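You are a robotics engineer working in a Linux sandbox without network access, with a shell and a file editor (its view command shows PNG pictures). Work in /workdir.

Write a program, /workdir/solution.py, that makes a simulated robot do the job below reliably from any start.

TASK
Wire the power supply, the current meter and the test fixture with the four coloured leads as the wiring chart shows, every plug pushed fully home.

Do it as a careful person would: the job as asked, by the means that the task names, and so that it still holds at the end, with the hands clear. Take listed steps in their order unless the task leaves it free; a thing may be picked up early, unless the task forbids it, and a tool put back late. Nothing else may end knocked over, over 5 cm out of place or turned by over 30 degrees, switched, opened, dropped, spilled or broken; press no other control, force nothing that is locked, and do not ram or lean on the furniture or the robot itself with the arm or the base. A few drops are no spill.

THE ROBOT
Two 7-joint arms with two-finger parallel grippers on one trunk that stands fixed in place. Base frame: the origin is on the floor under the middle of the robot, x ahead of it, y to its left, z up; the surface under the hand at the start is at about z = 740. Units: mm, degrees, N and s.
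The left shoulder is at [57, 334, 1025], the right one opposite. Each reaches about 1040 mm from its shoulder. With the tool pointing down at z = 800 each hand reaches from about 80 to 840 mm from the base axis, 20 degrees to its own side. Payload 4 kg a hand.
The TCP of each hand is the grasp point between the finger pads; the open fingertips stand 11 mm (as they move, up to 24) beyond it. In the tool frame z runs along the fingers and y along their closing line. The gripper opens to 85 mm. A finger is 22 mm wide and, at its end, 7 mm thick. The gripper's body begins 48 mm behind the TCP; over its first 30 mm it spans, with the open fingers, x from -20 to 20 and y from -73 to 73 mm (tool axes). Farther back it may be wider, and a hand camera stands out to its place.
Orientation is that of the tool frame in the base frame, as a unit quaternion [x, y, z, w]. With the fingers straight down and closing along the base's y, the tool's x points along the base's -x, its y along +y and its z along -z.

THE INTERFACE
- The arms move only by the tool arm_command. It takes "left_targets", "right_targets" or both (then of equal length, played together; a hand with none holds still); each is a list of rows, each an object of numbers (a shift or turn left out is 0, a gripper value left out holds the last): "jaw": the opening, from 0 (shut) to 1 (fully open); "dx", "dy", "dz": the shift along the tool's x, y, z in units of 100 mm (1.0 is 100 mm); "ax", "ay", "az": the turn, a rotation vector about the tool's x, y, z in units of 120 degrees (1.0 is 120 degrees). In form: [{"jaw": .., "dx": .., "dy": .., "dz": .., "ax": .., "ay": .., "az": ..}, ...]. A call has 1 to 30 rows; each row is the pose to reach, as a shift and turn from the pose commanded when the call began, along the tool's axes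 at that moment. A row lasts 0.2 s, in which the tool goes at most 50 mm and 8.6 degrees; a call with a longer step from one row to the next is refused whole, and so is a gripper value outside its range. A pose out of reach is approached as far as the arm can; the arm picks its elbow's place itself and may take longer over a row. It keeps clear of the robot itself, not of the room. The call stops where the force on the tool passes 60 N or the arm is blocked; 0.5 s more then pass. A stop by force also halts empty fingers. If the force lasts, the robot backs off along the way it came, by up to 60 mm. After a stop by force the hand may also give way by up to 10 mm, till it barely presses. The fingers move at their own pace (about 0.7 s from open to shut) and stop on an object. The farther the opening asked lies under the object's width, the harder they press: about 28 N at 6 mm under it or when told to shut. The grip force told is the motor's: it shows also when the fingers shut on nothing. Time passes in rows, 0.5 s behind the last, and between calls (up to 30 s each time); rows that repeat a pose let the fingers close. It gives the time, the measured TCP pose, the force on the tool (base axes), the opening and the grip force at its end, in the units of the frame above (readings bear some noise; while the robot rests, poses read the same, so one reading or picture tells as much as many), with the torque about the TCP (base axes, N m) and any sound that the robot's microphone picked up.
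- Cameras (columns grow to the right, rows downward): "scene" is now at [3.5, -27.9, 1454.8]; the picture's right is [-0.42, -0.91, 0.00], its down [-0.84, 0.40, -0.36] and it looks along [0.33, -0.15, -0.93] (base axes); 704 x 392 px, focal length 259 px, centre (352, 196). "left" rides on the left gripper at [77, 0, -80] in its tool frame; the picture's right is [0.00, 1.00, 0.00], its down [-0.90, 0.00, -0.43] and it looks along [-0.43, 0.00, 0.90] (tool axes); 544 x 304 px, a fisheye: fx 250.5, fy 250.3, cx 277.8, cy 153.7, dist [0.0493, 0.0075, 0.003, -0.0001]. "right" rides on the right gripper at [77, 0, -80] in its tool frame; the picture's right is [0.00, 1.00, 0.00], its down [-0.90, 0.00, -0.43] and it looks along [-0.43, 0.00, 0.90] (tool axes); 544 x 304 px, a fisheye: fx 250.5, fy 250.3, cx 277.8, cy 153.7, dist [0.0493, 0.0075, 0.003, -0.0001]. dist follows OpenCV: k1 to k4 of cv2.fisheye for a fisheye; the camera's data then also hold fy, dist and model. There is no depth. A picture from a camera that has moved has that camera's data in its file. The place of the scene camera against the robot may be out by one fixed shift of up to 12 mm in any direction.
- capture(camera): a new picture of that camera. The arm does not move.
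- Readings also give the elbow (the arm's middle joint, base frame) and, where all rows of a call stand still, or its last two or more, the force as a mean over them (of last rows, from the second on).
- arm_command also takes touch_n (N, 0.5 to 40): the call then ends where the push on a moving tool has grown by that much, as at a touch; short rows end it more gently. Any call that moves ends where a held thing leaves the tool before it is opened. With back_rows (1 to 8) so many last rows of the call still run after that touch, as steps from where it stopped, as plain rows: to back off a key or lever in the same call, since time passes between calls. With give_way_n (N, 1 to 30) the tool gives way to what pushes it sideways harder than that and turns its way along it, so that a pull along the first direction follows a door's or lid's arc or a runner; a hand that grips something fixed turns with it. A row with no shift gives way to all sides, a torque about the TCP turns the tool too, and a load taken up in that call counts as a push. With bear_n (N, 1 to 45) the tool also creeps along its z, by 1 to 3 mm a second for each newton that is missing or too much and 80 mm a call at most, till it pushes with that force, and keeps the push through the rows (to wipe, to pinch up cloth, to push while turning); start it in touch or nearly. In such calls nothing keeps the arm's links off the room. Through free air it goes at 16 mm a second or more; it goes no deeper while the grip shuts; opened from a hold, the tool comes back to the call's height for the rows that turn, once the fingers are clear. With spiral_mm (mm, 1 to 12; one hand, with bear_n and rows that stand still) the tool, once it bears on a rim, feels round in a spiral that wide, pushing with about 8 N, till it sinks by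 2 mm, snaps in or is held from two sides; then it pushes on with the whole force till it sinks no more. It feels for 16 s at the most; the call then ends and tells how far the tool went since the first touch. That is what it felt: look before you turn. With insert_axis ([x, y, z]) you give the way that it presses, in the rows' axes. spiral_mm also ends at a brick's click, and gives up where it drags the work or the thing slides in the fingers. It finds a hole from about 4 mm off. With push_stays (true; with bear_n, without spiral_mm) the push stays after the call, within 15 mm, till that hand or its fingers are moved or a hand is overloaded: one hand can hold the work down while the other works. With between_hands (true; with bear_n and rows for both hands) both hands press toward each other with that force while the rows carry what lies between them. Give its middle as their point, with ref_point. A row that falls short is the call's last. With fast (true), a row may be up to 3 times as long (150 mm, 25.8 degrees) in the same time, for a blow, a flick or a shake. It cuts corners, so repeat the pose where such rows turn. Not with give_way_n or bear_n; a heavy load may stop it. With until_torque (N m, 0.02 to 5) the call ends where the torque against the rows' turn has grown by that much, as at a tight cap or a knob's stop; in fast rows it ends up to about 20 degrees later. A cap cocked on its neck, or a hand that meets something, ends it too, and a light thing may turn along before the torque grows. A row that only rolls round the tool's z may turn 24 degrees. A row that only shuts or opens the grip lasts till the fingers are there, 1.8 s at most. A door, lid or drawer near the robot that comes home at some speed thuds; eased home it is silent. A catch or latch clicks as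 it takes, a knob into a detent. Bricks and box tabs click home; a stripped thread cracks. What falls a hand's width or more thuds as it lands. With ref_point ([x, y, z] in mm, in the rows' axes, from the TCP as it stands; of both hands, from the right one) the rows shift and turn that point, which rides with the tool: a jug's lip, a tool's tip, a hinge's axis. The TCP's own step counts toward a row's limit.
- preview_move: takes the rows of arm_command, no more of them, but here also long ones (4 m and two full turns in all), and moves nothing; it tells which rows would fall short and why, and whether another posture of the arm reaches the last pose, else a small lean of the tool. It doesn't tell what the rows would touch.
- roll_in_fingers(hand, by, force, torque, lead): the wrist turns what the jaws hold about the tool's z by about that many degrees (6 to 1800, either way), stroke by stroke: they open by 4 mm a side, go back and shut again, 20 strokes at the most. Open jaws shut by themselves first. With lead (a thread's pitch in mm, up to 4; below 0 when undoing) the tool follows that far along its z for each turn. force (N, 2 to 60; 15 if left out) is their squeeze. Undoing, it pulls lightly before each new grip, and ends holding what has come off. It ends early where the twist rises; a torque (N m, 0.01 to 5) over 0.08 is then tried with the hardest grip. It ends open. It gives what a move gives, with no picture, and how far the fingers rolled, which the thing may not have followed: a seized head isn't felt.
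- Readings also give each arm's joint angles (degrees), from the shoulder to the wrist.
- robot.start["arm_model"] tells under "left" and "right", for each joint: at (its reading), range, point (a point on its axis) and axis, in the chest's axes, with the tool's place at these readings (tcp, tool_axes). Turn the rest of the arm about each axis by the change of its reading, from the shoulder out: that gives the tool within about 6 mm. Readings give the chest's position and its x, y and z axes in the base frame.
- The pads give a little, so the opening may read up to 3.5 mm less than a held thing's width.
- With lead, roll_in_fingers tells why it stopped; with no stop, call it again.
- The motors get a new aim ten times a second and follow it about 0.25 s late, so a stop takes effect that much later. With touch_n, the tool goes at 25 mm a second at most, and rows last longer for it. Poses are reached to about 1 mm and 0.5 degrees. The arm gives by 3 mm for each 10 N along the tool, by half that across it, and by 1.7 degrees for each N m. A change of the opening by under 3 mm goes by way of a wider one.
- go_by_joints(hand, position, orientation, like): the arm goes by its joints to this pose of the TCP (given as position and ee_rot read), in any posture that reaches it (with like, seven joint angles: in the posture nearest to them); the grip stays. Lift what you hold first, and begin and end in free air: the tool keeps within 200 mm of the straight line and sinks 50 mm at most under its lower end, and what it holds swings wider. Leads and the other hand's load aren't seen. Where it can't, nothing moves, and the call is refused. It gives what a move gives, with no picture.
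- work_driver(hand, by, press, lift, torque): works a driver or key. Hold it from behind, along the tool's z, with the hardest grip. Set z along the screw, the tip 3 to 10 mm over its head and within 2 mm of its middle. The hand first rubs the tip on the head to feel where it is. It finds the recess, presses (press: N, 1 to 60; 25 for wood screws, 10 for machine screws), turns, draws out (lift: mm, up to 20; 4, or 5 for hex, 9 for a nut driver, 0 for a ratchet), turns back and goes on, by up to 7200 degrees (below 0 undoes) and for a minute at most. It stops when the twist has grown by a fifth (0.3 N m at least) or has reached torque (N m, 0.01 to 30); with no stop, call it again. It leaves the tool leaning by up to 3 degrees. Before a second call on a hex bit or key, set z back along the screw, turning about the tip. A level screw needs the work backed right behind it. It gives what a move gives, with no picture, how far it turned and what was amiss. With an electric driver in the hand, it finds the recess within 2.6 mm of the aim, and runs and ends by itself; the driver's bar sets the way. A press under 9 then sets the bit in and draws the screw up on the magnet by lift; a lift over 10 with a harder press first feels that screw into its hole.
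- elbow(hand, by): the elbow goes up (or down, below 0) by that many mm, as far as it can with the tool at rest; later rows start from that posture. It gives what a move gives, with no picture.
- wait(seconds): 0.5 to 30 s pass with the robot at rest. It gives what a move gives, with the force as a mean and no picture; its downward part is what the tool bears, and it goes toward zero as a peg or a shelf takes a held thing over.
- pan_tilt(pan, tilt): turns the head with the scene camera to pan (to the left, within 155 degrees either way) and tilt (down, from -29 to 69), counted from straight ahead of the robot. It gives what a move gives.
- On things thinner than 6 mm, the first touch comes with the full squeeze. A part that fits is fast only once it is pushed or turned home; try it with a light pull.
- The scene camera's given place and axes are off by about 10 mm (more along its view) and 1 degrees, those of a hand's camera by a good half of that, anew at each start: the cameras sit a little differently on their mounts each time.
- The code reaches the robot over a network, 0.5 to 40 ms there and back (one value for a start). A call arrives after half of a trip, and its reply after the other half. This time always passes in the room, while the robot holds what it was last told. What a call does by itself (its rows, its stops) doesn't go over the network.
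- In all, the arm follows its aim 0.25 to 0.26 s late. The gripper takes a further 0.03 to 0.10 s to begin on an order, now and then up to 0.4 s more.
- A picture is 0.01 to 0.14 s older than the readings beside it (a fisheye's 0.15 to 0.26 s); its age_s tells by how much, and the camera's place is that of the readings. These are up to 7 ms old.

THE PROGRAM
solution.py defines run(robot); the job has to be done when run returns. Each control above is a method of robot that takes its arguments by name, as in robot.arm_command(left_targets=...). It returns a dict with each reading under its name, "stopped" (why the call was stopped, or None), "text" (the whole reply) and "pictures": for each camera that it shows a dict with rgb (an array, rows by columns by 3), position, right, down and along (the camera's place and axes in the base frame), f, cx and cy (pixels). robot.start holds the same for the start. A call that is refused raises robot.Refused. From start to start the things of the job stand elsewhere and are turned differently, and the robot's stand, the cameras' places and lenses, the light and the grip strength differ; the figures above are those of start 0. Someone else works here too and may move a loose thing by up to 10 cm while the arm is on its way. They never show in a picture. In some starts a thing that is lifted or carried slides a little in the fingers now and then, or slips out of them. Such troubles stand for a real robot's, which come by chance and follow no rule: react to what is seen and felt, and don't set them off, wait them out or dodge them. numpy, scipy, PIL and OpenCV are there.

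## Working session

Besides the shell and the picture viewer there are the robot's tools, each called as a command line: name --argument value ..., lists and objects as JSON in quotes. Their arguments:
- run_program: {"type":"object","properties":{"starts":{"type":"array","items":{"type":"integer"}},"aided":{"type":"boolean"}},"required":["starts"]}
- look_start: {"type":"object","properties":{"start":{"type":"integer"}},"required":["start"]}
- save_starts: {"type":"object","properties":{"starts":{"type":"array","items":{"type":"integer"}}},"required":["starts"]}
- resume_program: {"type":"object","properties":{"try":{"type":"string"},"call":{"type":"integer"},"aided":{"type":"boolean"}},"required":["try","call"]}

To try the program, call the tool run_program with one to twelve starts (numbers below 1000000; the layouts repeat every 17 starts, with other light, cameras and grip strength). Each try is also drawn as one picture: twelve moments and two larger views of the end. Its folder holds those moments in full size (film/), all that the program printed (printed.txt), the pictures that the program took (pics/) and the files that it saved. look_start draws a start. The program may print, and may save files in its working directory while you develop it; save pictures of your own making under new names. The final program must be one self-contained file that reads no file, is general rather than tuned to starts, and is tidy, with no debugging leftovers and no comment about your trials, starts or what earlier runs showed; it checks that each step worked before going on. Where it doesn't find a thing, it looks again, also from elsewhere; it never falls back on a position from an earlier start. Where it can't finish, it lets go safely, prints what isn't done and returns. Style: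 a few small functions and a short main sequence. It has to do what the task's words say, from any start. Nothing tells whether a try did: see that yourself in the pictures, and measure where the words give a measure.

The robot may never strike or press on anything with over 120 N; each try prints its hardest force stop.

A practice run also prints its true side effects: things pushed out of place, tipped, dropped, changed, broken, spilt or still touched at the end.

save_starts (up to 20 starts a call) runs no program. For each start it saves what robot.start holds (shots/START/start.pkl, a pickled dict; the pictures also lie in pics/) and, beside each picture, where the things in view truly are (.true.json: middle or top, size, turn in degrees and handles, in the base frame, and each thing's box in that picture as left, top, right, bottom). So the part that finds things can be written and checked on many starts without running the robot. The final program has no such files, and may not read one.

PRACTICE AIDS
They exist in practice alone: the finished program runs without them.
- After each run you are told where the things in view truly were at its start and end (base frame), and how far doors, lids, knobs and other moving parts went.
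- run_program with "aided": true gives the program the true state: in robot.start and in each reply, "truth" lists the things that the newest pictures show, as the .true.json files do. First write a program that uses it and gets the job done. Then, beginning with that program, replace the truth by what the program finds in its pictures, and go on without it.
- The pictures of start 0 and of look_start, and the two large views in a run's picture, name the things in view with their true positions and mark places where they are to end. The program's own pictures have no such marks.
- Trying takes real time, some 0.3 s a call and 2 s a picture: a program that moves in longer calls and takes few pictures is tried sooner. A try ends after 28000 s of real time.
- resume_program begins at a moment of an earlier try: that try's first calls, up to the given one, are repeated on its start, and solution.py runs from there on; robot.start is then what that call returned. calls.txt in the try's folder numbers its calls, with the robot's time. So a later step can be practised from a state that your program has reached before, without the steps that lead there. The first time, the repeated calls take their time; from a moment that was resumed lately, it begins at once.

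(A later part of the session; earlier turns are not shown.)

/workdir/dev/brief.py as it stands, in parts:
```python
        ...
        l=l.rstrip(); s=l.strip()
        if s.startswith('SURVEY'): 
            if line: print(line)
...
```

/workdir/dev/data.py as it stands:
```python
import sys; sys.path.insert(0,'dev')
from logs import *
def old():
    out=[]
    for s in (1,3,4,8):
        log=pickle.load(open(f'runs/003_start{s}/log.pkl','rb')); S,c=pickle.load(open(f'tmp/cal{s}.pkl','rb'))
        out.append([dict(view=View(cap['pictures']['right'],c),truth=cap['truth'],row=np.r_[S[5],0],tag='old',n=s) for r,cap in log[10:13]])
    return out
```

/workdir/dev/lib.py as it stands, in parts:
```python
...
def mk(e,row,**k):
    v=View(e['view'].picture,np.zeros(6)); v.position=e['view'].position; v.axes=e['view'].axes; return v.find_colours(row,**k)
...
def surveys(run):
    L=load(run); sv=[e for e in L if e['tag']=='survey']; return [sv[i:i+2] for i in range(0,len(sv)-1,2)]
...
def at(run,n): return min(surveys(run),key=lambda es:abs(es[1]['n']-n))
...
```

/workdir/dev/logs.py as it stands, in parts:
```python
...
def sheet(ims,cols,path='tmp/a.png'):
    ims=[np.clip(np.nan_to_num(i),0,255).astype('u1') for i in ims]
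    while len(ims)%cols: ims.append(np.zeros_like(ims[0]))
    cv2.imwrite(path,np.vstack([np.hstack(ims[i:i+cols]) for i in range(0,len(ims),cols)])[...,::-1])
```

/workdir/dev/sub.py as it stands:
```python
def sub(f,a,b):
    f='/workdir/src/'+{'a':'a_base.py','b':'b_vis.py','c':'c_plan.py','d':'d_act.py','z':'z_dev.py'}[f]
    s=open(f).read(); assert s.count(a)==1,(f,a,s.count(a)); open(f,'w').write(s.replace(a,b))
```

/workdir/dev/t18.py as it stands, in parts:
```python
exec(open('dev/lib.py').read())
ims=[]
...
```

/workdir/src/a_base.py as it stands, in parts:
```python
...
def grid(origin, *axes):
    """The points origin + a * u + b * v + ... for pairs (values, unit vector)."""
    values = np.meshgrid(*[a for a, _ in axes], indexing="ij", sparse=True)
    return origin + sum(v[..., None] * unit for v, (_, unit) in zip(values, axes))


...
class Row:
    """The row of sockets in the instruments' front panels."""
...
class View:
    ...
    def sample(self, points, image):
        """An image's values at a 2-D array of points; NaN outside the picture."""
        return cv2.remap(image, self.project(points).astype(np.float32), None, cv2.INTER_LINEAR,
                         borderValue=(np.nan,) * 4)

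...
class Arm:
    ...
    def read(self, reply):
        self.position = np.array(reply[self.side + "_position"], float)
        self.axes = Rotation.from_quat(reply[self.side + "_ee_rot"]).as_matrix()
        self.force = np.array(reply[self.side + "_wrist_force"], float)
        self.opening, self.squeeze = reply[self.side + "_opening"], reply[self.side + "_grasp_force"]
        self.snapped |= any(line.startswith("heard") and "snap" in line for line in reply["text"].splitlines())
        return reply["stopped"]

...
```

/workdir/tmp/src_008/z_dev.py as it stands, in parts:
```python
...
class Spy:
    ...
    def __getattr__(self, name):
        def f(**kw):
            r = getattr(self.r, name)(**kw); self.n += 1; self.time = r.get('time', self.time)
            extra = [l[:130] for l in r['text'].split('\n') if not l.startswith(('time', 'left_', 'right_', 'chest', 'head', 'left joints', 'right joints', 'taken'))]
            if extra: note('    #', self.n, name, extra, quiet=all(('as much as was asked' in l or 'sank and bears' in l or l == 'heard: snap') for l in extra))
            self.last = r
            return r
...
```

run_program --starts '[29,20,30,33,34,35,36,37,38,39,40,41]'

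```text
start 29: the program ran to its end; ended at 418 s after 261 calls; force stops 0; side effects: none; picture: runs/009_start29/film.png
truly, at the start (base frame, mm): blue lead middle [330.0, 210.0, 742.0]; blue plug middle [459.0, 216.0, 746.0], turned -105.0 degrees; blue plug middle [439.0, 141.0, 746.0], turned -105.0 degrees; red lead middle [335.0, 65.0, 742.0]; red plug middle [459.0, 101.0, 746.0], turned -91.0 degrees; red plug middle [457.0, 23.0, 746.0], turned -91.0 degrees; black lead middle [246.0, -91.0, 742.0]; black plug middle [349.0, -12.0, 746.0], turned -70.0 degrees; black plug middle [375.0, -86.0, 746.0], turned -70.0 degrees; yellow lead middle [252.0, -198.0, 742.0]; yellow plug middle [372.0, -151.0, 746.0], turned -86.0 degrees; yellow plug middle [377.0, -229.0, 746.0], turned -86.0 degrees; remote middle [500.0, -287.0, 748.0], turned -4.0 degrees; thumb nut middle [344.0, 310.0, 764.0], turned -90.0 degrees; flash module middle [404.0, 340.0, 767.0], turned -90.0 degrees; thumb nut middle [298.0, 310.0, 764.0], turned -90.0 degrees
truly, at the end (base frame, mm): blue lead middle [399.0, 39.0, 768.0]; blue plug middle [497.0, -83.0, 776.0], turned -90.0 degrees; blue plug middle [497.0, 143.0, 776.0], turned -90.0 degrees; red lead middle [395.0, 106.0, 758.0]; red plug middle [497.0, 47.0, 776.0], turned -90.0 degrees; red plug middle [497.0, 177.0, 776.0], turned -90.0 degrees; black lead middle [415.0, 1.0, 761.0]; black plug middle [497.0, -117.0, 776.0], turned -90.0 degrees; black plug middle [497.0, 109.0, 776.0], turned -90.0 degrees; yellow lead middle [380.0, -71.0, 761.0]; yellow plug middle [497.0, 13.0, 776.0], turned -90.0 degrees; yellow plug middle [497.0, -151.0, 776.0], turned -90.0 degrees; mainboard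 middle [435.0, 515.0, 762.0], turned -90.0 degrees; brown mailer left back ear middle [446.0, -457.0, 741.0], turned to 0.0 degrees (shut 90.0, open 0.0); brown mailer left outer wall middle [364.0, -447.0, 741.0], turned to -0.0 degrees (shut 90.0, open 0.0); flash module middle [404.0, 340.0, 767.0], turned -90.0 degrees
truly, parts that move: brown mailer left back ear turns from 90 (shut) to 0 (open) degrees: 0 at the start, 0 to 0 on the way, 0 at the end; brown mailer left outer wall turns from 90 (shut) to 0 (open) degrees: -0 at the start, -0 to -0 on the way, -0 at the end; brown mailer left wall top turns from 90 (shut) to 0 (open) degrees: 0 at the start, 0 to 0 on the way, 0 at the end; brown mailer back wall turns from 90 (shut) to 0 (open) degrees: -0 at the start, -0 to -0 on the way, -0 at the end; brown mailer left inner wall turns from 90 (shut) to 0 (open) degrees: 0 at the start, 0 to 0 on the way, 0 at the end
All four leads are plugged in as the chart shows.

start 20: the program ran to its end; ended at 386 s after 246 calls; force stops 0; side effects: none; picture: runs/009_start20/film.png
truly, at the start (base frame, mm): blue lead middle [329.0, 331.0, 742.0]; blue plug middle [458.0, 334.0, 746.0], turned -106.0 degrees; blue plug middle [436.0, 259.0, 746.0], turned -106.0 degrees; red lead middle [272.0, 138.0, 742.0]; red plug middle [382.0, 206.0, 746.0], turned -76.0 degrees; red plug middle [401.0, 130.0, 746.0], turned -76.0 degrees; black lead middle [307.0, 21.0, 742.0]; black plug middle [419.0, 86.0, 746.0], turned -77.0 degrees; black plug middle [436.0, 9.0, 746.0], turned -77.0 degrees; yellow lead middle [342.0, -95.0, 742.0]; yellow plug middle [463.0, -52.0, 746.0], turned -88.0 degrees; yellow plug middle [466.0, -130.0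, 746.0], turned -88.0 degrees; flash module middle [404.0, 440.0, 767.0], turned -90.0 degrees; large heat sink middle [505.0, 435.0, 755.0], turned -90.0 degrees; thumb nut middle [344.0, 410.0, 764.0], turned -90.0 degrees; clock cell middle [358.0, 466.0, 758.0], turned -90.0 degrees
truly, at the end (base frame, mm): blue lead middle [404.0, 133.0, 767.0]; blue plug middle [497.0, 17.0, 776.0], turned -90.0 degrees; blue plug middle [497.0, 243.0, 776.0], turned -90.0 degrees; red lead middle [380.0, 197.0, 758.0]; red plug middle [497.0, 277.0, 776.0], turned -90.0 degrees; red plug middle [497.0, 147.0, 776.0], turned -90.0 degrees; black lead middle [388.0, 99.0, 761.0]; black plug middle [497.0, 209.0, 776.0], turned -90.0 degrees; black plug middle [497.0, -17.0, 776.0], turned -90.0 degrees; yellow lead middle [398.0, 28.0, 764.0]; yellow plug middle [497.0, -51.0, 776.0], turned -90.0 degrees; yellow plug middle [497.0, 113.0, 776.0], turned -90.0 degrees; flash module middle [404.0, 440.0, 767.0], turned -90.0 degrees; thumb nut middle [344.0, 410.0, 764.0], turned -90.0 degrees; clock cell middle [358.0, 466.0, 758.0], turned -90.0 degrees; brown mailer back wall middle [447.0, -465.0, 741.0], turned to -0.0 degrees (shut 90.0, open 0.0)
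truly, parts that move: brown mailer back wall turns from 90 (shut) to 0 (open) degrees: -0 at the start, -0 to -0 on the way, -0 at the end; brown mailer right back ear turns from 90 (shut) to 0 (open) degrees: 0 at the start, 0 to 0 on the way, 0 at the end; brown mailer lid turns from 90 (shut) to 0 (open) degrees: 0 at the start, 0 to 0 on the way, 0 at the end; brown mailer left inner wall turns from 90 (shut) to 0 (open) degrees: 0 at the start, 0 to 0 on the way, 0 at the end
All four leads are plugged in as the chart shows.

start 30: the program ran to its end; ended at 581 s after 341 calls; force stops 1, the hardest at 66 N; side effects: none; picture: runs/009_start30/film.png
truly, at the start (base frame, mm): blue lead middle [335.0, 158.0, 743.0]; blue plug middle [427.0, 259.0, 746.0], turned -53.0 degrees; blue plug middle [452.0, 186.0, 746.0], turned -57.0 degrees; red lead middle [322.0, 83.0, 744.0]; red plug middle [458.0, 103.0, 746.0], turned -96.0 degrees; red plug middle [429.0, 37.0, 746.0], turned -90.0 degrees; black lead middle [306.0, -97.0, 746.0]; black plug middle [400.0, -13.0, 746.0], turned -65.0 degrees; black plug middle [433.0, -83.0, 746.0], turned -65.0 degrees; yellow lead middle [235.0, -119.0, 742.0]; yellow plug middle [363.0, -135.0, 746.0], turned -115.0 degrees; yellow plug middle [330.0, -206.0, 746.0], turned -115.0 degrees; remote middle [500.0, -287.0, 748.0], turned -4.0 degrees; flash module middle [404.0, 340.0, 767.0], turned -90.0 degrees; thumb nut middle [344.0, 310.0, 764.0], turned -90.0 degrees; large heat sink middle [505.0, 335.0, 755.0], turned -90.0 degrees
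truly, at the end (base frame, mm): blue lead middle [390.0, 37.0, 759.0]; blue plug middle [497.0, 143.0, 776.0], turned -90.0 degrees; blue plug middle [497.0, -83.0, 776.0], turned -90.0 degrees; red lead middle [425.0, 45.0, 781.0]; red plug middle [496.0, 47.0, 776.0], turned -91.0 degrees; red plug middle [497.0, 177.0, 776.0], turned -89.0 degrees; black lead middle [434.0, -22.0, 792.0]; black plug middle [497.0, 109.0, 776.0], turned -90.0 degrees; black plug middle [497.0, -117.0, 776.0], turned -90.0 degrees; yellow lead middle [409.0, -63.0, 767.0]; yellow plug middle [497.0, -151.0, 776.0], turned -90.0 degrees; yellow plug middle [497.0, 13.0, 776.0], turned -90.0 degrees; mainboard middle [435.0, 515.0, 762.0], turned -90.0 degrees; brown mailer left back ear middle [446.0, -457.0, 741.0], turned to 0.0 degrees (shut 90.0, open 0.0); brown mailer left outer wall middle [364.0, -447.0, 741.0], turned to -0.0 degrees (shut 90.0, open 0.0); flash module middle [404.0, 340.0, 767.0], turned -90.0 degrees
truly, parts that move: brown mailer left inner wall turns from 90 (shut) to 0 (open) degrees: 0 at the start, 0 to 0 on the way, 0 at the end; brown mailer left back ear turns from 90 (shut) to 0 (open) degrees: 0 at the start, 0 to 0 on the way, 0 at the end; brown mailer left outer wall turns from 90 (shut) to 0 (open) degrees: -0 at the start, -0 to -0 on the way, -0 at the end; brown mailer left wall top turns from 90 (shut) to 0 (open) degrees: 0 at the start, 0 to 0 on the way, 0 at the end; brown mailer back wall turns from 90 (shut) to 0 (open) degrees: -0 at the start, -0 to -0 on the way, -0 at the end
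All four leads are plugged in as the chart shows.

start 33: the program ran to its end; ended at 435 s after 284 calls; force stops 0; side effects: none; picture: runs/009_start33/film.png
truly, at the start (base frame, mm): blue lead middle [379.0, 161.0, 742.0]; blue plug middle [486.0, 233.0, 746.0], turned -74.0 degrees; blue plug middle [508.0, 158.0, 746.0], turned -74.0 degrees; red lead middle [428.0, 22.0, 742.0]; red plug middle [530.0, 101.0, 746.0], turned -70.0 degrees; red plug middle [558.0, 28.0, 746.0], turned -70.0 degrees; black lead middle [351.0, 3.0, 743.0]; black plug middle [476.0, 43.0, 746.0], turned -87.0 degrees; black plug middle [472.0, -32.0, 746.0], turned -88.0 degrees; yellow lead middle [377.0, -165.0, 742.0]; yellow plug middle [506.0, -164.0, 746.0], turned -107.0 degrees; yellow plug middle [483.0, -239.0, 746.0], turned -107.0 degrees; thumb nut middle [444.0, 310.0, 764.0], turned -90.0 degrees; flash module middle [504.0, 340.0, 767.0], turned -90.0 degrees; thumb nut middle [398.0, 310.0, 764.0], turned -90.0 degrees; clock cell middle [458.0, 366.0, 758.0], turned -90.0 degrees
truly, at the end (base frame, mm): blue lead middle [506.0, 33.0, 765.0]; blue plug middle [597.0, -83.0, 776.0], turned -90.0 degrees; blue plug middle [597.0, 143.0, 776.0], turned -90.0 degrees; red lead middle [501.0, 81.0, 758.0]; red plug middle [597.0, 47.0, 776.0], turned -90.0 degrees; red plug middle [597.0, 177.0, 776.0], turned -90.0 degrees; black lead middle [515.0, 4.0, 762.0]; black plug middle [597.0, -117.0, 776.0], turned -90.0 degrees; black plug middle [597.0, 109.0, 776.0], turned -90.0 degrees; yellow lead middle [480.0, -71.0, 760.0]; yellow plug middle [597.0, 13.0, 776.0], turned -90.0 degrees; yellow plug middle [597.0, -151.0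, 776.0], turned -90.0 degrees; brown mailer left front ear middle [382.0, -457.0, 741.0], turned to -0.0 degrees (shut 90.0, open 0.0); brown mailer left outer wall middle [464.0, -447.0, 741.0], turned to -0.0 degrees (shut 90.0, open 0.0); processor middle [406.0, 364.0, 761.0], turned -90.0 degrees; clock cell middle [458.0, 366.0, 758.0], turned -90.0 degrees
truly, parts that move: brown mailer left front ear turns from 90 (shut) to 0 (open) degrees: -0 at the start, -0 to -0 on the way, -0 at the end; brown mailer left outer wall turns from 90 (shut) to 0 (open) degrees: -0 at the start, -0 to -0 on the way, -0 at the end; brown mailer left wall top turns from 90 (shut) to 0 (open) degrees: 0 at the start, 0 to 0 on the way, 0 at the end; brown mailer front wall turns from 90 (shut) to 0 (open) degrees: 0 at the start, 0 to 0 on the way, 0 at the end; brown mailer left inner wall turns from 90 (shut) to 0 (open) degrees: 0 at the start, 0 to 0 on the way, 0 at the end
All four leads are plugged in as the chart shows.

start 34: the program ran to its end; ended at 435 s after 278 calls; force stops 0; side effects: none; picture: runs/009_start34/film.png
truly, at the start (base frame, mm): blue lead middle [294.0, 209.0, 742.0]; blue plug middle [423.0, 216.0, 746.0], turned -104.0 degrees; blue plug middle [403.0, 140.0, 746.0], turned -104.0 degrees; red lead middle [324.0, 88.0, 742.0]; red plug middle [453.0, 102.0, 746.0], turned -101.0 degrees; red plug middle [437.0, 26.0, 746.0], turned -101.0 degrees; black lead middle [246.0, 11.0, 742.0]; black plug middle [373.0, -8.0, 746.0], turned -116.0 degrees; black plug middle [339.0, -78.0, 746.0], turned -116.0 degrees; yellow lead middle [327.0, -172.0, 742.0]; yellow plug middle [402.0, -68.0, 746.0], turned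 -53.0 degrees; yellow plug middle [449.0, -130.0, 746.0], turned -53.0 degrees; flash module middle [404.0, 340.0, 767.0], turned -90.0 degrees; large heat sink middle [505.0, 335.0, 755.0], turned -90.0 degrees; thumb nut middle [344.0, 310.0, 764.0], turned -90.0 degrees; thumb nut middle [298.0, 310.0, 764.0], turned -90.0 degrees
truly, at the end (base frame, mm): blue lead middle [389.0, 32.0, 759.0]; blue plug middle [497.0, 143.0, 776.0], turned -90.0 degrees; blue plug middle [497.0, -83.0, 776.0], turned -90.0 degrees; red lead middle [393.0, 105.0, 760.0]; red plug middle [497.0, 47.0, 776.0], turned -90.0 degrees; red plug middle [497.0, 177.0, 776.0], turned -90.0 degrees; black lead middle [397.0, -3.0, 768.0]; black plug middle [497.0, -117.0, 776.0], turned -90.0 degrees; black plug middle [497.0, 109.0, 776.0], turned -89.0 degrees; yellow lead middle [381.0, -70.0, 758.0]; yellow plug middle [497.0, 13.0, 776.0], turned -90.0 degrees; yellow plug middle [498.0, -151.0, 776.0], turned -90.0 degrees; mainboard middle [435.0, 515.0, 762.0], turned -90.0 degrees; brown mailer left back ear middle [446.0, -456.0, 741.0], turned to 0.0 degrees (shut 90.0, open 0.0); brown mailer left outer wall middle [364.0, -447.0, 741.0], turned to -0.0 degrees (shut 90.0, open 0.0); flash module middle [404.0, 340.0, 767.0], turned -90.0 degrees
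truly, parts that move: brown mailer left back ear turns from 90 (shut) to 0 (open) degrees: 0 at the start, 0 to 0 on the way, 0 at the end; brown mailer left outer wall turns from 90 (shut) to 0 (open) degrees: -0 at the start, -0 to -0 on the way, -0 at the end; brown mailer left wall top turns from 90 (shut) to 0 (open) degrees: 0 at the start, 0 to 0 on the way, 0 at the end; brown mailer back wall turns from 90 (shut) to 0 (open) degrees: -0 at the start, -0 to -0 on the way, -0 at the end; brown mailer left inner wall turns from 90 (shut) to 0 (open) degrees: 0 at the start, 0 to 0 on the way, 0 at the end
All four leads are plugged in as the chart shows.

start 35: the program ran to its end; ended at 366 s after 233 calls; force stops 0; side effects: none; picture: runs/009_start35/film.png
truly, at the start (base frame, mm): blue lead middle [419.0, 115.0, 744.0]; blue plug middle [522.0, 190.0, 746.0], turned -74.0 degrees; blue plug middle [550.0, 114.0, 746.0], turned -75.0 degrees; red lead middle [400.0, 116.0, 743.0]; red plug middle [526.0, 153.0, 746.0], turned -86.0 degrees; red plug middle [521.0, 73.0, 746.0], turned -94.0 degrees; black lead middle [308.0, 99.0, 740.0]; black plug middle [443.0, 114.0, 746.0], turned -96.0 degrees; black plug middle [415.0, 45.0, 746.0], turned -96.0 degrees; yellow lead middle [416.0, -59.0, 742.0]; yellow plug middle [542.0, -86.0, 746.0], turned -120.0 degrees; yellow plug middle [504.0, -153.0, 746.0], turned -120.0 degrees; thumb nut middle [444.0, 360.0, 764.0], turned -90.0 degrees; thumb nut middle [398.0, 360.0, 764.0], turned -90.0 degrees; flash module middle [504.0, 390.0, 767.0], turned -90.0 degrees; clock cell middle [458.0, 416.0, 758.0], turned -90.0 degrees
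truly, at the end (base frame, mm): blue lead middle [494.0, 86.0, 766.0]; blue plug middle [597.0, -33.0, 776.0], turned -90.0 degrees; blue plug middle [597.0, 193.0, 776.0], turned -90.0 degrees; red lead middle [491.0, 125.0, 760.0]; red plug middle [597.0, 227.0, 776.0], turned -90.0 degrees; red plug middle [597.0, 97.0, 776.0], turned -90.0 degrees; black lead middle [492.0, 51.0, 764.0]; black plug middle [597.0, -67.0, 776.0], turned -90.0 degrees; black plug middle [597.0, 159.0, 776.0], turned 91.0 degrees; yellow lead middle [500.0, -20.0, 763.0]; yellow plug middle [597.0, -101.0, 776.0], turned -90.0 degrees; yellow plug middle [597.0, 63.0, 776.0], turned -90.0 degrees; processor middle [406.0, 414.0, 761.0], turned -90.0 degrees; thumb nut middle [398.0, 360.0, 764.0], turned -90.0 degrees; thumb nut middle [444.0, 360.0, 764.0], turned -90.0 degrees; flash module middle [504.0, 390.0, 767.0], turned -90.0 degrees
truly, parts that move: brown mailer front wall turns from 90 (shut) to 0 (open) degrees: 0 at the start, 0 to 0 on the way, 0 at the end; brown mailer left front ear turns from 90 (shut) to 0 (open) degrees: -0 at the start, -0 to -0 on the way, -0 at the end; brown mailer left outer wall turns from 90 (shut) to 0 (open) degrees: -0 at the start, -0 to -0 on the way, -0 at the end; brown mailer left inner wall turns from 90 (shut) to 0 (open) degrees: 0 at the start, 0 to 0 on the way, 0 at the end; brown mailer left wall top turns from 90 (shut) to 0 (open) degrees: 0 at the start, 0 to 0 on the way, 0 at the end
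All four leads are plugged in as the chart shows.

start 36: the program ran to its end; ended at 636 s after 397 calls; force stops 0; side effects: none; picture: runs/009_start36/film.png
truly, at the start (base frame, mm): blue lead middle [374.0, 174.0, 742.0]; blue plug middle [503.0, 180.0, 746.0], turned -105.0 degrees; blue plug middle [482.0, 105.0, 746.0], turned -105.0 degrees; red lead middle [408.0, 9.0, 742.0]; red plug middle [526.0, 63.0, 746.0], turned -83.0 degrees; red plug middle [536.0, -14.0, 746.0], turned -83.0 degrees; black lead middle [347.0, -38.0, 743.0]; black plug middle [462.0, 20.0, 746.0], turned -81.0 degrees; black plug middle [475.0, -57.0, 746.0], turned -81.0 degrees; yellow lead middle [328.0, -157.0, 742.0]; yellow plug middle [452.0, -121.0, 746.0], turned -92.0 degrees; yellow plug middle [449.0, -199.0, 746.0], turned -92.0 degrees; thumb nut middle [444.0, 260.0, 764.0], turned -90.0 degrees; flash module middle [504.0, 290.0, 767.0], turned -90.0 degrees; thumb nut middle [398.0, 260.0, 764.0], turned -90.0 degrees; clock cell middle [458.0, 316.0, 758.0], turned -90.0 degrees
truly, at the end (base frame, mm): blue lead middle [489.0, -22.0, 759.0]; blue plug middle [597.0, 93.0, 776.0], turned -90.0 degrees; blue plug middle [597.0, -133.0, 776.0], turned -90.0 degrees; red lead middle [503.0, 27.0, 759.0]; red plug middle [597.0, -3.0, 776.0], turned -90.0 degrees; red plug middle [597.0, 127.0, 776.0], turned -89.0 degrees; black lead middle [507.0, -57.0, 765.0]; black plug middle [597.0, -167.0, 776.0], turned -90.0 degrees; black plug middle [597.0, 59.0, 776.0], turned 91.0 degrees; yellow lead middle [503.0, -121.0, 761.0]; yellow plug middle [597.0, -201.0, 776.0], turned -90.0 degrees; yellow plug middle [597.0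, -37.0, 776.0], turned -90.0 degrees; brown mailer left front ear middle [382.0, -507.0, 741.0], turned to -0.0 degrees (shut 90.0, open 0.0); brown mailer left wall top middle [464.0, -464.0, 741.0], turned to 0.0 degrees (shut 90.0, open 0.0); brown mailer left outer wall middle [464.0, -497.0, 741.0], turned to -0.0 degrees (shut 90.0, open 0.0); brown mailer left inner wall middle [464.0, -432.0, 741.0], turned to 0.0 degrees (shut 90.0, open 0.0)
truly, parts that move: brown mailer left inner wall turns from 90 (shut) to 0 (open) degrees: 0 at the start, 0 to 0 on the way, 0 at the end; brown mailer left front ear turns from 90 (shut) to 0 (open) degrees: -0 at the start, -0 to -0 on the way, -0 at the end; brown mailer left wall top turns from 90 (shut) to 0 (open) degrees: 0 at the start, 0 to 0 on the way, 0 at the end; brown mailer left outer wall turns from 90 (shut) to 0 (open) degrees: -0 at the start, -0 to -0 on the way, -0 at the end
All four leads are plugged in as the chart shows.

start 37: the program ran to its end; ended at 687 s after 444 calls; force stops 0; side effects: none; picture: runs/009_start37/film.png
truly, at the start (base frame, mm): blue lead middle [329.0, 331.0, 742.0]; blue plug middle [458.0, 333.0, 746.0], turned -106.0 degrees; blue plug middle [436.0, 259.0, 746.0], turned -106.0 degrees; red lead middle [272.0, 138.0, 742.0]; red plug middle [382.0, 206.0, 746.0], turned -76.0 degrees; red plug middle [402.0, 130.0, 746.0], turned -76.0 degrees; black lead middle [307.0, 21.0, 742.0]; black plug middle [419.0, 85.0, 746.0], turned -77.0 degrees; black plug middle [436.0, 9.0, 746.0], turned -77.0 degrees; yellow lead middle [342.0, -95.0, 742.0]; yellow plug middle [463.0, -52.0, 746.0], turned -88.0 degrees; yellow plug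 middle [466.0, -130.0, 746.0], turned -88.0 degrees; flash module middle [404.0, 440.0, 767.0], turned -90.0 degrees; thumb nut middle [344.0, 410.0, 764.0], turned -90.0 degrees; clock cell middle [358.0, 466.0, 758.0], turned -90.0 degrees; large heat sink middle [505.0, 435.0, 755.0], turned -90.0 degrees
truly, at the end (base frame, mm): blue lead middle [388.0, 128.0, 761.0]; blue plug middle [497.0, 243.0, 776.0], turned -90.0 degrees; blue plug middle [497.0, 17.0, 776.0], turned -90.0 degrees; red lead middle [401.0, 176.0, 767.0]; red plug middle [497.0, 147.0, 776.0], turned -90.0 degrees; red plug middle [497.0, 277.0, 776.0], turned -89.0 degrees; black lead middle [392.0, 90.0, 761.0]; black plug middle [495.0, 209.0, 776.0], turned -90.0 degrees; black plug middle [497.0, -17.0, 776.0], turned -90.0 degrees; yellow lead middle [380.0, 31.0, 758.0]; yellow plug middle [497.0, 113.0, 776.0], turned -90.0 degrees; yellow plug middle [497.0, -51.0, 776.0], turned -90.0 degrees; flash module middle [404.0, 440.0, 767.0], turned -90.0 degrees; thumb nut middle [344.0, 410.0, 764.0], turned -90.0 degrees; clock cell middle [358.0, 466.0, 758.0], turned -90.0 degrees; brown mailer back wall middle [447.0, -465.0, 741.0], turned to -0.0 degrees (shut 90.0, open 0.0)
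truly, parts that move: brown mailer back wall turns from 90 (shut) to 0 (open) degrees: -0 at the start, -0 to -0 on the way, -0 at the end; brown mailer right back ear turns from 90 (shut) to 0 (open) degrees: 0 at the start, 0 to 0 on the way, 0 at the end; brown mailer lid turns from 90 (shut) to 0 (open) degrees: 0 at the start, 0 to 0 on the way, 0 at the end; brown mailer left inner wall turns from 90 (shut) to 0 (open) degrees: 0 at the start, 0 to 0 on the way, 0 at the end
All four leads are plugged in as the chart shows.

start 38: the program ran to its end; ended at 588 s after 367 calls; force stops 0; side effects: none; picture: runs/009_start38/film.png
truly, at the start (base frame, mm): blue lead middle [336.0, 140.0, 742.0]; blue plug middle [465.0, 134.0, 746.0], turned -110.0 degrees; blue plug middle [438.0, 61.0, 746.0], turned -110.0 degrees; red lead middle [385.0, -2.0, 742.0]; red plug middle [501.0, 62.0, 746.0], turned -84.0 degrees; red plug middle [509.0, -15.0, 746.0], turned -84.0 degrees; black lead middle [323.0, -207.0, 742.0]; black plug middle [413.0, -116.0, 746.0], turned -65.0 degrees; black plug middle [451.0, -184.0, 746.0], turned -63.0 degrees; yellow lead middle [316.0, -253.0, 744.0]; yellow plug middle [445.0, -255.0, 746.0], turned -100.0 degrees; yellow plug middle [426.0, -311.0, 746.0], turned -102.0 degrees; thumb nut middle [394.0, 210.0, 764.0], turned -90.0 degrees; remote middle [550.0, -387.0, 748.0], turned -4.0 degrees; flash module middle [454.0, 240.0, 767.0], turned -90.0 degrees; thumb nut middle [348.0, 210.0, 764.0], turned -90.0 degrees
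truly, at the end (base frame, mm): blue lead middle [451.0, -67.0, 765.0]; blue plug middle [547.0, -183.0, 776.0], turned -90.0 degrees; blue plug middle [547.0, 43.0, 776.0], turned -90.0 degrees; red lead middle [443.0, 11.0, 759.0]; red plug middle [547.0, -53.0, 776.0], turned -90.0 degrees; red plug middle [547.0, 77.0, 776.0], turned -90.0 degrees; black lead middle [439.0, -104.0, 759.0]; black plug middle [547.0, 9.0, 776.0], turned -90.0 degrees; black plug middle [547.0, -217.0, 776.0], turned -90.0 degrees; yellow lead middle [431.0, -171.0, 759.0]; yellow plug middle [547.0, -87.0, 776.0], turned -90.0 degrees; yellow plug middle [547.0, -251.0, 776.0], turned -90.0 degrees; brown mailer left inner wall middle [414.0, -482.0, 741.0], turned to 0.0 degrees (shut 90.0, open 0.0); brown mailer left wall top middle [414.0, -514.0, 741.0], turned to 0.0 degrees (shut 90.0, open 0.0); brown mailer left outer wall middle [414.0, -547.0, 741.0], turned to -0.0 degrees (shut 90.0, open 0.0); mainboard middle [485.0, 415.0, 762.0], turned -90.0 degrees
truly, parts that move: brown mailer left inner wall turns from 90 (shut) to 0 (open) degrees: 0 at the start, 0 to 0 on the way, 0 at the end; brown mailer left wall top turns from 90 (shut) to 0 (open) degrees: 0 at the start, 0 to 0 on the way, 0 at the end; brown mailer left outer wall turns from 90 (shut) to 0 (open) degrees: -0 at the start, -0 to -0 on the way, -0 at the end
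All four leads are plugged in as the chart shows.

start 39: the program ran to its end; ended at 488 s after 306 calls; force stops 0; side effects: none; picture: runs/009_start39/film.png
truly, at the start (base frame, mm): blue lead middle [318.0, 178.0, 742.0]; blue plug middle [440.0, 221.0, 746.0], turned -88.0 degrees; blue plug middle [442.0, 143.0, 746.0], turned -89.0 degrees; red lead middle [265.0, 53.0, 742.0]; red plug middle [387.0, 95.0, 746.0], turned -88.0 degrees; red plug middle [389.0, 17.0, 746.0], turned -88.0 degrees; black lead middle [344.0, -37.0, 742.0]; black plug middle [464.0, 19.0, 746.0], turned -89.0 degrees; black plug middle [466.0, -59.0, 746.0], turned -89.0 degrees; yellow lead middle [289.0, -178.0, 742.0]; yellow plug middle [417.0, -167.0, 746.0], turned -103.0 degrees; yellow plug middle [400.0, -243.0, 746.0], turned -103.0 degrees; flash module middle [404.0, 340.0, 767.0], turned -90.0 degrees; large heat sink middle [505.0, 335.0, 755.0], turned -90.0 degrees; thumb nut middle [344.0, 310.0, 764.0], turned -90.0 degrees; clock cell middle [358.0, 366.0, 758.0], turned -90.0 degrees
truly, at the end (base frame, mm): blue lead middle [405.0, 34.0, 765.0]; blue plug middle [497.0, -83.0, 776.0], turned -90.0 degrees; blue plug middle [497.0, 143.0, 776.0], turned -90.0 degrees; red lead middle [378.0, 113.0, 758.0]; red plug middle [497.0, 177.0, 776.0], turned -90.0 degrees; red plug middle [497.0, 47.0, 776.0], turned -90.0 degrees; black lead middle [389.0, -9.0, 758.0]; black plug middle [497.0, 109.0, 776.0], turned -90.0 degrees; black plug middle [497.0, -117.0, 776.0], turned -90.0 degrees; yellow lead middle [381.0, -70.0, 760.0]; yellow plug middle [497.0, 13.0, 776.0], turned -90.0 degrees; yellow plug middle [498.0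, -151.0, 776.0], turned -90.0 degrees; mainboard middle [435.0, 515.0, 762.0], turned -90.0 degrees; brown mailer left back ear middle [446.0, -456.0, 741.0], turned to 0.0 degrees (shut 90.0, open 0.0); brown mailer left outer wall middle [364.0, -447.0, 741.0], turned to -0.0 degrees (shut 90.0, open 0.0); flash module middle [404.0, 340.0, 767.0], turned -90.0 degrees
truly, parts that move: brown mailer left inner wall turns from 90 (shut) to 0 (open) degrees: 0 at the start, 0 to 0 on the way, 0 at the end; brown mailer left back ear turns from 90 (shut) to 0 (open) degrees: 0 at the start, 0 to 0 on the way, 0 at the end; brown mailer left outer wall turns from 90 (shut) to 0 (open) degrees: -0 at the start, -0 to -0 on the way, -0 at the end; brown mailer left wall top turns from 90 (shut) to 0 (open) degrees: 0 at the start, 0 to 0 on the way, 0 at the end; brown mailer back wall turns from 90 (shut) to 0 (open) degrees: -0 at the start, -0 to -0 on the way, -0 at the end
All four leads are plugged in as the chart shows.

start 40: the program ran to its end; ended at 365 s after 237 calls; force stops 0; side effects: none; picture: runs/009_start40/film.png
truly, at the start (base frame, mm): blue lead middle [365.0, 216.0, 742.0]; blue plug middle [494.0, 215.0, 746.0], turned -108.0 degrees; blue plug middle [470.0, 141.0, 746.0], turned -108.0 degrees; red lead middle [350.0, 42.0, 742.0]; red plug middle [468.0, 95.0, 746.0], turned -84.0 degrees; red plug middle [476.0, 17.0, 746.0], turned -84.0 degrees; black lead middle [368.0, -52.0, 742.0]; black plug middle [490.0, -13.0, 746.0], turned -90.0 degrees; black plug middle [490.0, -91.0, 746.0], turned -90.0 degrees; yellow lead middle [392.0, -207.0, 742.0]; yellow plug middle [511.0, -159.0, 746.0],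 turned -86.0 degrees; yellow plug middle [517.0, -236.0, 746.0], turned -86.0 degrees; thumb nut middle [394.0, 310.0, 764.0], turned -90.0 degrees; thumb nut middle [348.0, 310.0, 764.0], turned -90.0 degrees; flash module middle [454.0, 340.0, 767.0], turned -90.0 degrees; remote middle [550.0, -287.0, 748.0], turned -4.0 degrees
truly, at the end (base frame, mm): blue lead middle [449.0, 34.0, 771.0]; blue plug middle [547.0, -83.0, 776.0], turned -90.0 degrees; blue plug middle [547.0, 143.0, 776.0], turned -90.0 degrees; red lead middle [446.0, 93.0, 759.0]; red plug middle [547.0, 47.0, 776.0], turned -90.0 degrees; red plug middle [547.0, 177.0, 776.0], turned -90.0 degrees; black lead middle [460.0, -9.0, 767.0]; black plug middle [547.0, -117.0, 776.0], turned -90.0 degrees; black plug middle [547.0, 109.0, 776.0], turned -90.0 degrees; yellow lead middle [454.0, -52.0, 766.0]; yellow plug middle [547.0, -151.0, 776.0], turned -90.0 degrees; yellow plug middle [547.0, 13.0, 776.0], turned -90.0 degrees; brown mailer left outer wall middle [414.0, -447.0, 741.0], turned to -0.0 degrees (shut 90.0, open 0.0); mainboard middle [485.0, 515.0, 762.0], turned -90.0 degrees; clock cell middle [408.0, 366.0, 758.0], turned -90.0 degrees; brown mailer left wall top middle [414.0, -414.0, 741.0], turned to 0.0 degrees (shut 90.0, open 0.0)
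truly, parts that move: brown mailer left inner wall turns from 90 (shut) to 0 (open) degrees: 0 at the start, 0 to 0 on the way, 0 at the end; brown mailer left outer wall turns from 90 (shut) to 0 (open) degrees: -0 at the start, -0 to -0 on the way, -0 at the end; brown mailer left wall top turns from 90 (shut) to 0 (open) degrees: 0 at the start, 0 to 0 on the way, 0 at the end; brown mailer left back ear turns from 90 (shut) to 0 (open) degrees: 0 at the start, 0 to 0 on the way, 0 at the end
All four leads are plugged in as the chart shows.

start 41: the program ran to its end; ended at 375 s after 230 calls; force stops 0; side effects: none; picture: runs/009_start41/film.png
truly, at the start (base frame, mm): blue lead middle [363.0, 235.0, 742.0]; blue plug middle [492.0, 239.0, 746.0], turned -109.0 degrees; blue plug middle [467.0, 165.0, 746.0], turned -109.0 degrees; red lead middle [353.0, 109.0, 742.0]; red plug middle [482.0, 118.0, 746.0], turned -104.0 degrees; red plug middle [464.0, 42.0, 746.0], turned -104.0 degrees; black lead middle [314.0, -94.0, 743.0]; black plug middle [410.0, -7.0, 746.0], turned -65.0 degrees; black plug middle [442.0, -78.0, 746.0], turned -65.0 degrees; yellow lead middle [367.0, -132.0, 743.0]; yellow plug middle [494.0, -151.0, 746.0], turned -116.0 degrees; yellow plug middle [460.0, -221.0, 746.0], turned -116.0 degrees; remote middle [550.0, -287.0, 748.0], turned -4.0 degrees; flash module middle [454.0, 340.0, 767.0], turned -90.0 degrees; thumb nut middle [394.0, 310.0, 764.0], turned -90.0 degrees; cartridge middle [540.0, -380.0, 748.0], turned -86.0 degrees
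truly, at the end (base frame, mm): blue lead middle [446.0, 40.0, 772.0]; blue plug middle [547.0, -83.0, 776.0], turned -90.0 degrees; blue plug middle [547.0, 143.0, 776.0], turned -90.0 degrees; red lead middle [445.0, 109.0, 757.0]; red plug middle [547.0, 47.0, 776.0], turned -90.0 degrees; red plug middle [547.0, 177.0, 776.0], turned -90.0 degrees; black lead middle [439.0, -5.0, 758.0]; black plug middle [547.0, 109.0, 776.0], turned -90.0 degrees; black plug middle [548.0, -117.0, 776.0], turned -90.0 degrees; yellow lead middle [453.0, -61.0, 762.0]; yellow plug middle [547.0, -151.0, 776.0], turned -90.0 degrees; yellow plug middle [547.0, 13.0, 776.0], turned -90.0 degrees; brown mailer left outer wall middle [414.0, -447.0, 741.0], turned to -0.0 degrees (shut 90.0, open 0.0); mainboard middle [485.0, 515.0, 762.0], turned -90.0 degrees; brown mailer left wall top middle [414.0, -414.0, 741.0], turned to 0.0 degrees (shut 90.0, open 0.0); brown mailer left back ear middle [496.0, -456.0, 741.0], turned to 0.0 degrees (shut 90.0, open 0.0)
truly, parts that move: brown mailer left inner wall turns from 90 (shut) to 0 (open) degrees: 0 at the start, 0 to 0 on the way, 0 at the end; brown mailer left outer wall turns from 90 (shut) to 0 (open) degrees: -0 at the start, -0 to -0 on the way, -0 at the end; brown mailer left wall top turns from 90 (shut) to 0 (open) degrees: 0 at the start, 0 to 0 on the way, 0 at the end; brown mailer left back ear turns from 90 (shut) to 0 (open) degrees: 0 at the start, 0 to 0 on the way, 0 at the end
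All four leads are plugged in as the chart shows.
```

```bash
cd /workdir; python3 dev/brief.py 009_start30 009_start37 | cut -c1-330; grep gaps runs/009_start37/all.txt | tail -8;  grep gaps runs/009_start30/all.txt | tail -3
```

```text
== 009_start30
c31 t=53 n0 clyel1.2, red [-55 90 -29] -6 meter AMP h0.98 w12.0 H0.85/1.2/0 e3.7 o-0.5,0.6 p16.2S
c54 t=89 n1 clred0.3,yel1.1, black [-80 -99 -31] 27 fixture GND h0.97 BLOCK[ 0.7 -0.5 -0.4] [-0.4 -0.2  0.5] True w11.9 H0.95/0.7/-2 e3.9 o0.3,0.6 p15.1S
c78 t=123 n2 clred0.2, blue [-85 241 -30] 37 supply 5 V h0.99 w12.4 H0.88/1.8/2 e4.7 o0.2,1.0 p15.9S
c103 t=165 n3 clblu0.2, yellow [-150 -145 -30] -25 fixture 12 V h0.98 w11.8 backed 11.8 [ 0.3  0.  -0.1] H0.94/0.6/1 e3.7 o-0.1,0.4 p15.6S
c130 t=210 n4 clred0.2, black [-107 -27 -30] 36 supply GND h0.96 w11.6 H0.95/0.4/-2 e4.3 o0.3,0.6 p15.3S
c154 t=246 n5 clred0.2,blu0.2, blue [-57 164 -29] 47 fixture 5 V drag 18 0.22 [-28.  10.   0.] 0.24 w2.4 FAILED
c173 t=279 n5 clblu0.2, blue [-67 156 -30] 45 fixture 5 V drag 18 0.22 [-25.  16.   0.] 0.23 w2.6 FAILED
c189 t=302 n5 clblu1.4, blue [-70 145 -29] 36 fixture 5 V drag 6 0.15 [-44. -24.   0.] 0.2 w2.7 FAILED
c204 t=326 n5 clblu0.5, red [-67 13 -29] 19 supply 12 V h0.98 w12.4 backed 12.4 [ 0.2 -0.1 -0.4] H0.9/1.7/2 e4.5 o0.3,0.3 p16.0S
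c230 t=364 n6 clblu0.3, yellow [-148 -266 -29] -72 meter COM h0.99 w12.4 H0.93/0.4/0 e4.0 o0.2,0.4 p16.0S
c254 t=405 n7 clblu0.6, blue [-75 101 -30] 11 fixture 5 V drag 16 1.26 [-20.  93.   0.] 0.8 w3.6 FAILED
c270 t=428 n7 clblu0.9, blue [-64 102 -31] -1 fixture 5 V drag 16 1.94 [-29.  64.   0.] 0.95 w2.5 FAILED
c285 t=450 n7 clblu0.8, blue [-62 103 -30] -6 fixture 5 V h0.98 w12.4 backed 12.4 [ 1.1 -0.1 -1. ] H0.79/0.9/3 e3.8 o2.7,1.0 p14.7S # 308 arm_command ['stops so far: 1, the hardest at 66 N', 'stopped in row 4 (right hand): the force on the tool passed its limit at 66 N (t # 310 arm_command ['stops so far: 1, the hardest at 66 N'
c311 t=484 n8 ['fixture 5 V', 'meter AMP'] cl # 312 go_by_joints ['stops so far: 1, the hardest at 66 N'] # 313 arm_command ['stops so far: 1, the hardest at 66 N'] # 314 arm_command ['stops so far: 1, the hardest at 66 N'] # 315 arm_command ['stops so far: 1, the hardest at 66 N'] # 316 arm_command ['stops so far: 1, the hardes
c325 t=535 n8 ['supply GND'] cl # 326 go_by_joints ['stops so far: 1, the hardest at 66 N'] # 327 arm_command ['stops so far: 1, the hardest at 66 N'] # 328 arm_command ['stops so far: 1, the hardest at 66 N'] # 329 arm_command ['stops so far: 1, the hardest at 66 N'] # 330 arm_command ['stops so far: 1, the hardest at 66 N'] # 
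c340 t=577 n8 # 341 go_by_joints ['stops so far: 1, the hardest at 66 N'] END call 341 t=581
== 009_start37
c31 t=67 n0 cl yellow [ -47 -245 -32] 2 fixture 12 V h0.99 w12.2 H0.84/0.4/3 e-0.8 o1.5,1.1 p14.4S
c56 t=102 n1 clyel1.1, red [-132 90 -29] 14 meter AMP h0.99 w11.8 H0.9/0.8/1 e3.7 o1.1,0.0 p15.5S
c79 t=140 n2 clyel2.5, blue [-78 146 -29] -16 supply 5 V h0.98 w12.7 # 90 arm_command ['stopped in row 2 (right hand): the held thing left the tool; the commanded pose is now the measured one'] FAILED
c97 t=163 n2 clyel2.7, black [-93 -30 -32] 14 supply GND h0.97 w12.1 backed 12.1 [ 0.6 -0.6 -1. ] H0.95/-0.0/-2 e4.1 o0.7,0.6 p15.2S
c124 t=200 n3 clyel2.5, black [ -77 -102 -30] -37 fixture GND h0.96 w12.1 H0.95/-0.2/-3 e4.0 o0.3,0.5 p15.5S
c149 t=236 n4 clyel3.0, blue [-55 223 -30] -16 supply 5 V h0.98 w11.8 backed 11.8 [-0.7 -0.2  0.3] H0.75/1.0/-1 e5.2 o0.7,0.4 p16.0S
c174 t=276 n5 clyel1.3,blu3.1, blue [-67 139 -29] 41 fixture 5 V drag 6 0.07 [-41. -29.   0.] 0.16 w3.3 FAILED
c193 t=312 n5 clyel2.5,blu0.9, red [-66 -5 -29] 12 supply 12 V h0.98 w12.4 H0.87/0.5/2 e4.2 o0.4,-0.9 p16.6S
c216 t=352 n6 clyel1.2,blu0.5, yellow [ -54 -163 -30] -21 meter COM drag 4 0.05 [-47.  17.   0.] 0.14 BLOCK[ 0.9  0.2 -0.2] [ 0.4 -0.1  1.6] True w3.3 FAILED
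c234 t=377 n6 clyel0.5,blu0.5, yellow [ -77 -132 -30] -5 meter COM drag 2 0.02 [-29.  -7.   0.] 0.08 w10.4 FAILED
c246 t=396 n6 clyel0.7,blu0.5, blue [-66 85 -28] 9 fixture 5 V drag 18 1.57 [-50. -81.   0.] 0.84 BLOCK[-0.2  0.7  3.3] [-0.4 -0.9  0.8] True FAILED
c260 t=421 n6 clyel0.9,blu1.7, yellow [ -75 -131 -31] -2 meter COM drag 8 0.1 [-28. -12.   0.] 0.09 w2.2 FAILED
c275 t=442 n6 clyel0.3,blu1.7, yellow [ -89 -127 -31] 8 meter COM drag 8 0.1 [-25. -16.   0.] 0.09 w3.3 FAILED
c291 t=465 n6 clblu1.6, yellow [-104 -122 -29] 21 meter COM h0.99 BLOCK[ 1.2  0.2 -0.3] [-0.3 -0.4 -0.7] True w12.4 backed 12.4 [-0.8  0.1 -0.5] H0.9/1.3/4 e0.7 o0.4,1.5 p15.5S
c316 t=501 n7 clblu1.7, blue [-66 84 -29] 8 fixture 5 V drag 18 2.83 [-53. -79.   0.] 1.11 BLOCK[ 0.4 -1.4  3.1] [ 0.4 -0.7  0.6] True FAILED
c328 t=519 n7 clblu1.7, blue [-66 84 -29] 9 fixture 5 V h0.99 w12.0 backed 12.0 [ 0.4 -0.2 -0.4] # 341 arm_command ['stops so far: 1', 'stopped in row 9 (right hand): the arm was blocked; the commanded pose is now the measured one'] # 343 arm_command ['stops so far: 1'] # 344 arm_command ['stops so far: 1'] # 345 arm_command ['s
c352 t=548 n7 clblu1.0, blue [-67 2 -8] -25 fixture 5 V drag 22 1.26 [-38. -59.   0.] 0.93 # 353 go_by_joints ['stops so far: 2'] # 354 arm_command ['stops so far: 2'] # 355 arm_command ['stops so far: 2'] # 356 arm_command ['stops so far: 2'] # 357 arm_command ['stops so far: 2'] # 358 arm_command ['stops so far: 2'] w3.2 # 359
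c368 t=572 n7 clblu3.6, blue [-107 11 -31] -16 fixture 5 V drag 14 0.17 [-21.  45.   0.] 0.2 # 369 go_by_joints ['stops so far: 2'] # 370 arm_command ['stops so far: 2'] # 371 arm_command ['stops so far: 2'] # 372 arm_command ['stops so far: 2', "stopped in row 10 (right hand): the force on the tool changed by as much as was ask
c383 t=595 n7 clblu2.1, blue [-154 42 -31] -37 fixture 5 V drag 2 0.02 [-29.   8.   0.] 0.08 # 384 go_by_joints ['stops so far: 2'] # 385 arm_command ['stops so far: 2'] # 386 arm_command ['stops so far: 2'] # 387 arm_command ['stops so far: 2'] # 388 arm_command ['stops so far: 2'] # 389 arm_command ['stops so far: 2'] w3.2 # 3
c399 t=618 n7 ['supply GND'] clblu1.0, blue [-163 38 -27] -33 fixture 5 V drag 4 0.05 [ 2. 30.  0.] 0.14 # 400 go_by_joints ['stops so far: 2'] # 401 arm_command ['stops so far: 2'] # 402 arm_command ['stops so far: 2'] # 403 arm_command ['stops so far: 2'] # 404 arm_command ['stops so far: 2'] # 405 arm_command ['stops so far: 
c417 t=642 n7 cl blue [-168 54 -27] -45 fixture 5 V # 418 go_by_joints ['stops so far: 2'] # 419 arm_command ['stops so far: 2'] h0.96 # 421 arm_command ['stops so far: 2'] # 422 arm_command ['stops so far: 2'] # 423 arm_command ['stops so far: 2'] # 424 arm_command ['stops so far: 2'] w12.2 # 425 arm_command ['stops so far: 2']
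c443 t=681 n8 # 444 go_by_joints ['stops so far: 2'] END call 444 t=687
  gaps {164: -0.9, 34: -0.7, 0: -0.3, -164: -0.3, 130: -0.8, 96: -0.4, -130: -0.3}
  gaps {164: -0.9, 34: -0.6, 0: -0.3, -164: -0.6, 130: -0.8, 96: -0.6, -130: -0.7}
  gaps {164: -1.5, 34: -1.0, 0: -0.5, -164: -0.6, 130: -1.1, 96: 1.0, -130: -0.5}
  gaps {164: -1.3, 34: -0.9, 0: -0.5, -164: -0.5, 130: -0.9, 96: 0.9, -130: -0.5}
  gaps {164: -1.0, 34: -0.6, 0: -0.2, -164: -0.3, 130: -0.7, 96: 1.0, -130: -0.2}
  gaps {164: -0.9, 34: -0.5, 0: -0.2, -164: -0.5, 130: -0.5, 96: 1.3, -130: -0.3}
  gaps {164: -1.5, 34: -1.2, 0: -0.7, -164: -0.6, 130: -1.1, 96: 0.3, -130: -0.4}
  gaps {164: -1.7, 34: -1.2, 0: -1.0, -164: -0.7, 130: -1.3, -96: -0.6, 96: 0.7, -130: -0.7}
  gaps {164: -0.1, 34: 1.9, 0: 0.5, -164: 1.1, 130: -0.1, -96: 2.2, 96: 0.1, -130: -1.2}
  gaps {164: -0.8, 34: 1.0, 0: -0.4, -164: -0.5, 130: -0.7, -96: -0.2, 96: 1.6, -130: -0.0}
  gaps {164: -0.2, 34: 1.0, 0: -0.6, -164: -0.4, 130: -0.3, -96: -0.3, 96: -1.1, -130: 0.0}
```

```bash
cd /workdir && python3 - <<'E'
exec(open('dev/sub.py').read())
sub('z',"'taken'))]","'taken', 'stops so far'))]")
s=open('dev/brief.py').read().replace("        if s.startswith('SURVEY'): ","        s=re.sub(r\"'stops so far[^']*'(, )?\",'',s)\n        if s.endswith(' []') and s.startswith('#'): continue\n        if s.startswith('SURVEY'): "); open('dev/brief.py','w').write(s)
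E
cat > dev/tops.py <<'E'
# tops.py RUN cols calls...: ortho crops of surveys
exec(open('dev/lib.py').read())
run=sys.argv[1]; S=surveys(run); ims=[]
for es in ([min(S,key=lambda es:abs(es[1]['n']-int(n))) for n in sys.argv[3:]] or S):
    row=Row(es[0]['row'][:3],es[0]['row'][3]); e=max(es,key=lambda e:e['p'][1]*(1 if len(sys.argv)<4 or sys.argv[3][0]!='+' else -1)); v=mk(e,row)
    P=grid(row.at(0,0,-25),(np.arange(25,-275,-1.6),row.ahead),(np.arange(290,-290,-1.6),row.left))
    im=np.ascontiguousarray(np.clip(np.nan_to_num(v.sample(P,v.rgb)),0,255).astype('u1')); cv2.putText(im,str(es[1]['n']),(4,180),0,.5,(255,0,255),1); ims.append(im)
sheet(ims,int(sys.argv[2]))
E
python3 dev/tops.py 009_start30 4; cp tmp/a.png tmp/b.png; python3 dev/tops.py 009_start37 4 31 56 79 97 124 149 174 193 216 260 316 328 352 368 399 443; sed -n '/call 285/,/call 325/p' runs/009_start30/out.txt | grep -v -E "seat|\['stops so far[^']*'\]" | cut -c1-300 | head -24;  sed -n '/call 328/,/call 352/p' runs/009_start37/out.txt | grep -v -E "seat|\['stops so far[^']*'\]" | cut -c1-300
```

```text
SURVEY 7 [] call 285 t=450
  loose [('blue', 0.95, [-62, 103, 5], -6, 1, {'black': 0.84})]
  plan 18.5 0 fixture 5 V
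TAKE blue [-62. 103. -30.] -6 fixture 5 V
  margins [28. 40.]
  hover 0.98 [-0.2  0.4  0. ] 1
  down [-0.2 -0.1  0.2] [ 0.1 -0.5  0.1] False
  shut 12.4 [ 0.  -0.6  0. ]
  backed 12.4 [ 1.1 -0.1 -1. ]
  held 0.79 0.9 3 12.4 
  entered 3.8 [-3.2  6.4 -1.1] False
    # 304 arm_command ['the right tool went since the first touch: [10.3, 2.7, 1.0]', 'heard: snap', 'stopped in row 2 (right hand): it sank and bears again, or is held from two sides; the commanded pose is now the measured one']
  pushed 18 14.7 snap 12.4
    # 308 arm_command ['stops so far: 1, the hardest at 66 N', 'stopped in row 4 (right hand): the force on the tool passed its limit at 66 N (the readings are from after the stop); the commande']
SURVEY 8 ['fixture 5 V', 'meter AMP'] call 311 t=484
  loose []
  plan 0.0 None None
  margins [49. 40.]
  down [ 0.8 -1.1  0.4] [-0.4 -1.   0.3] False
  shut 12.3 [ 0.5 -0.5  0.6]
    # 317 arm_command ['the right tool went since the first touch: [1.9, 0.4, 0.5]', 'stops so far: 1, the hardest at 66 N']
  pushed 18 14.1  12.0
    # 318 arm_command ['the right tool went since the first touch: [1.0, 0.6, 0.9]', 'stops so far: 1, the hardest at 66 N', 'stopped in row 2 (right hand): it sank and bears again, or is held from two sides; the commanded pose is now the measured one']
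  pushed 26 13.9  12.0
SURVEY 7 [] call 328 t=519
  loose [('blue', 0.98, [-66, 84, 6], 9, 2, {'black': 1.72})]
  plan 18.4 0 fixture 5 V
TAKE blue [-66.  84. -29.] 9 fixture 5 V
  margins [21. 45.]
  hover 0.99 [0.2 0.7 0. ] 1
  down [-0.2 -1.   1. ] [ 0.3  0.9 -0.1] False
  shut 12.0 [1.3 1.7 0.3]
  backed 12.0 [ 0.4 -0.2 -0.4]
    # 341 arm_command ['stops so far: 1', 'stopped in row 9 (right hand): the arm was blocked; the commanded pose is now the measured one']
    # 345 arm_command ['stops so far: 2', 'stopped in row 6 (right hand): the arm was blocked; the commanded pose is now the measured one']
  put down 35 -76
  FAILED
SURVEY 7 [] call 352 t=548
```

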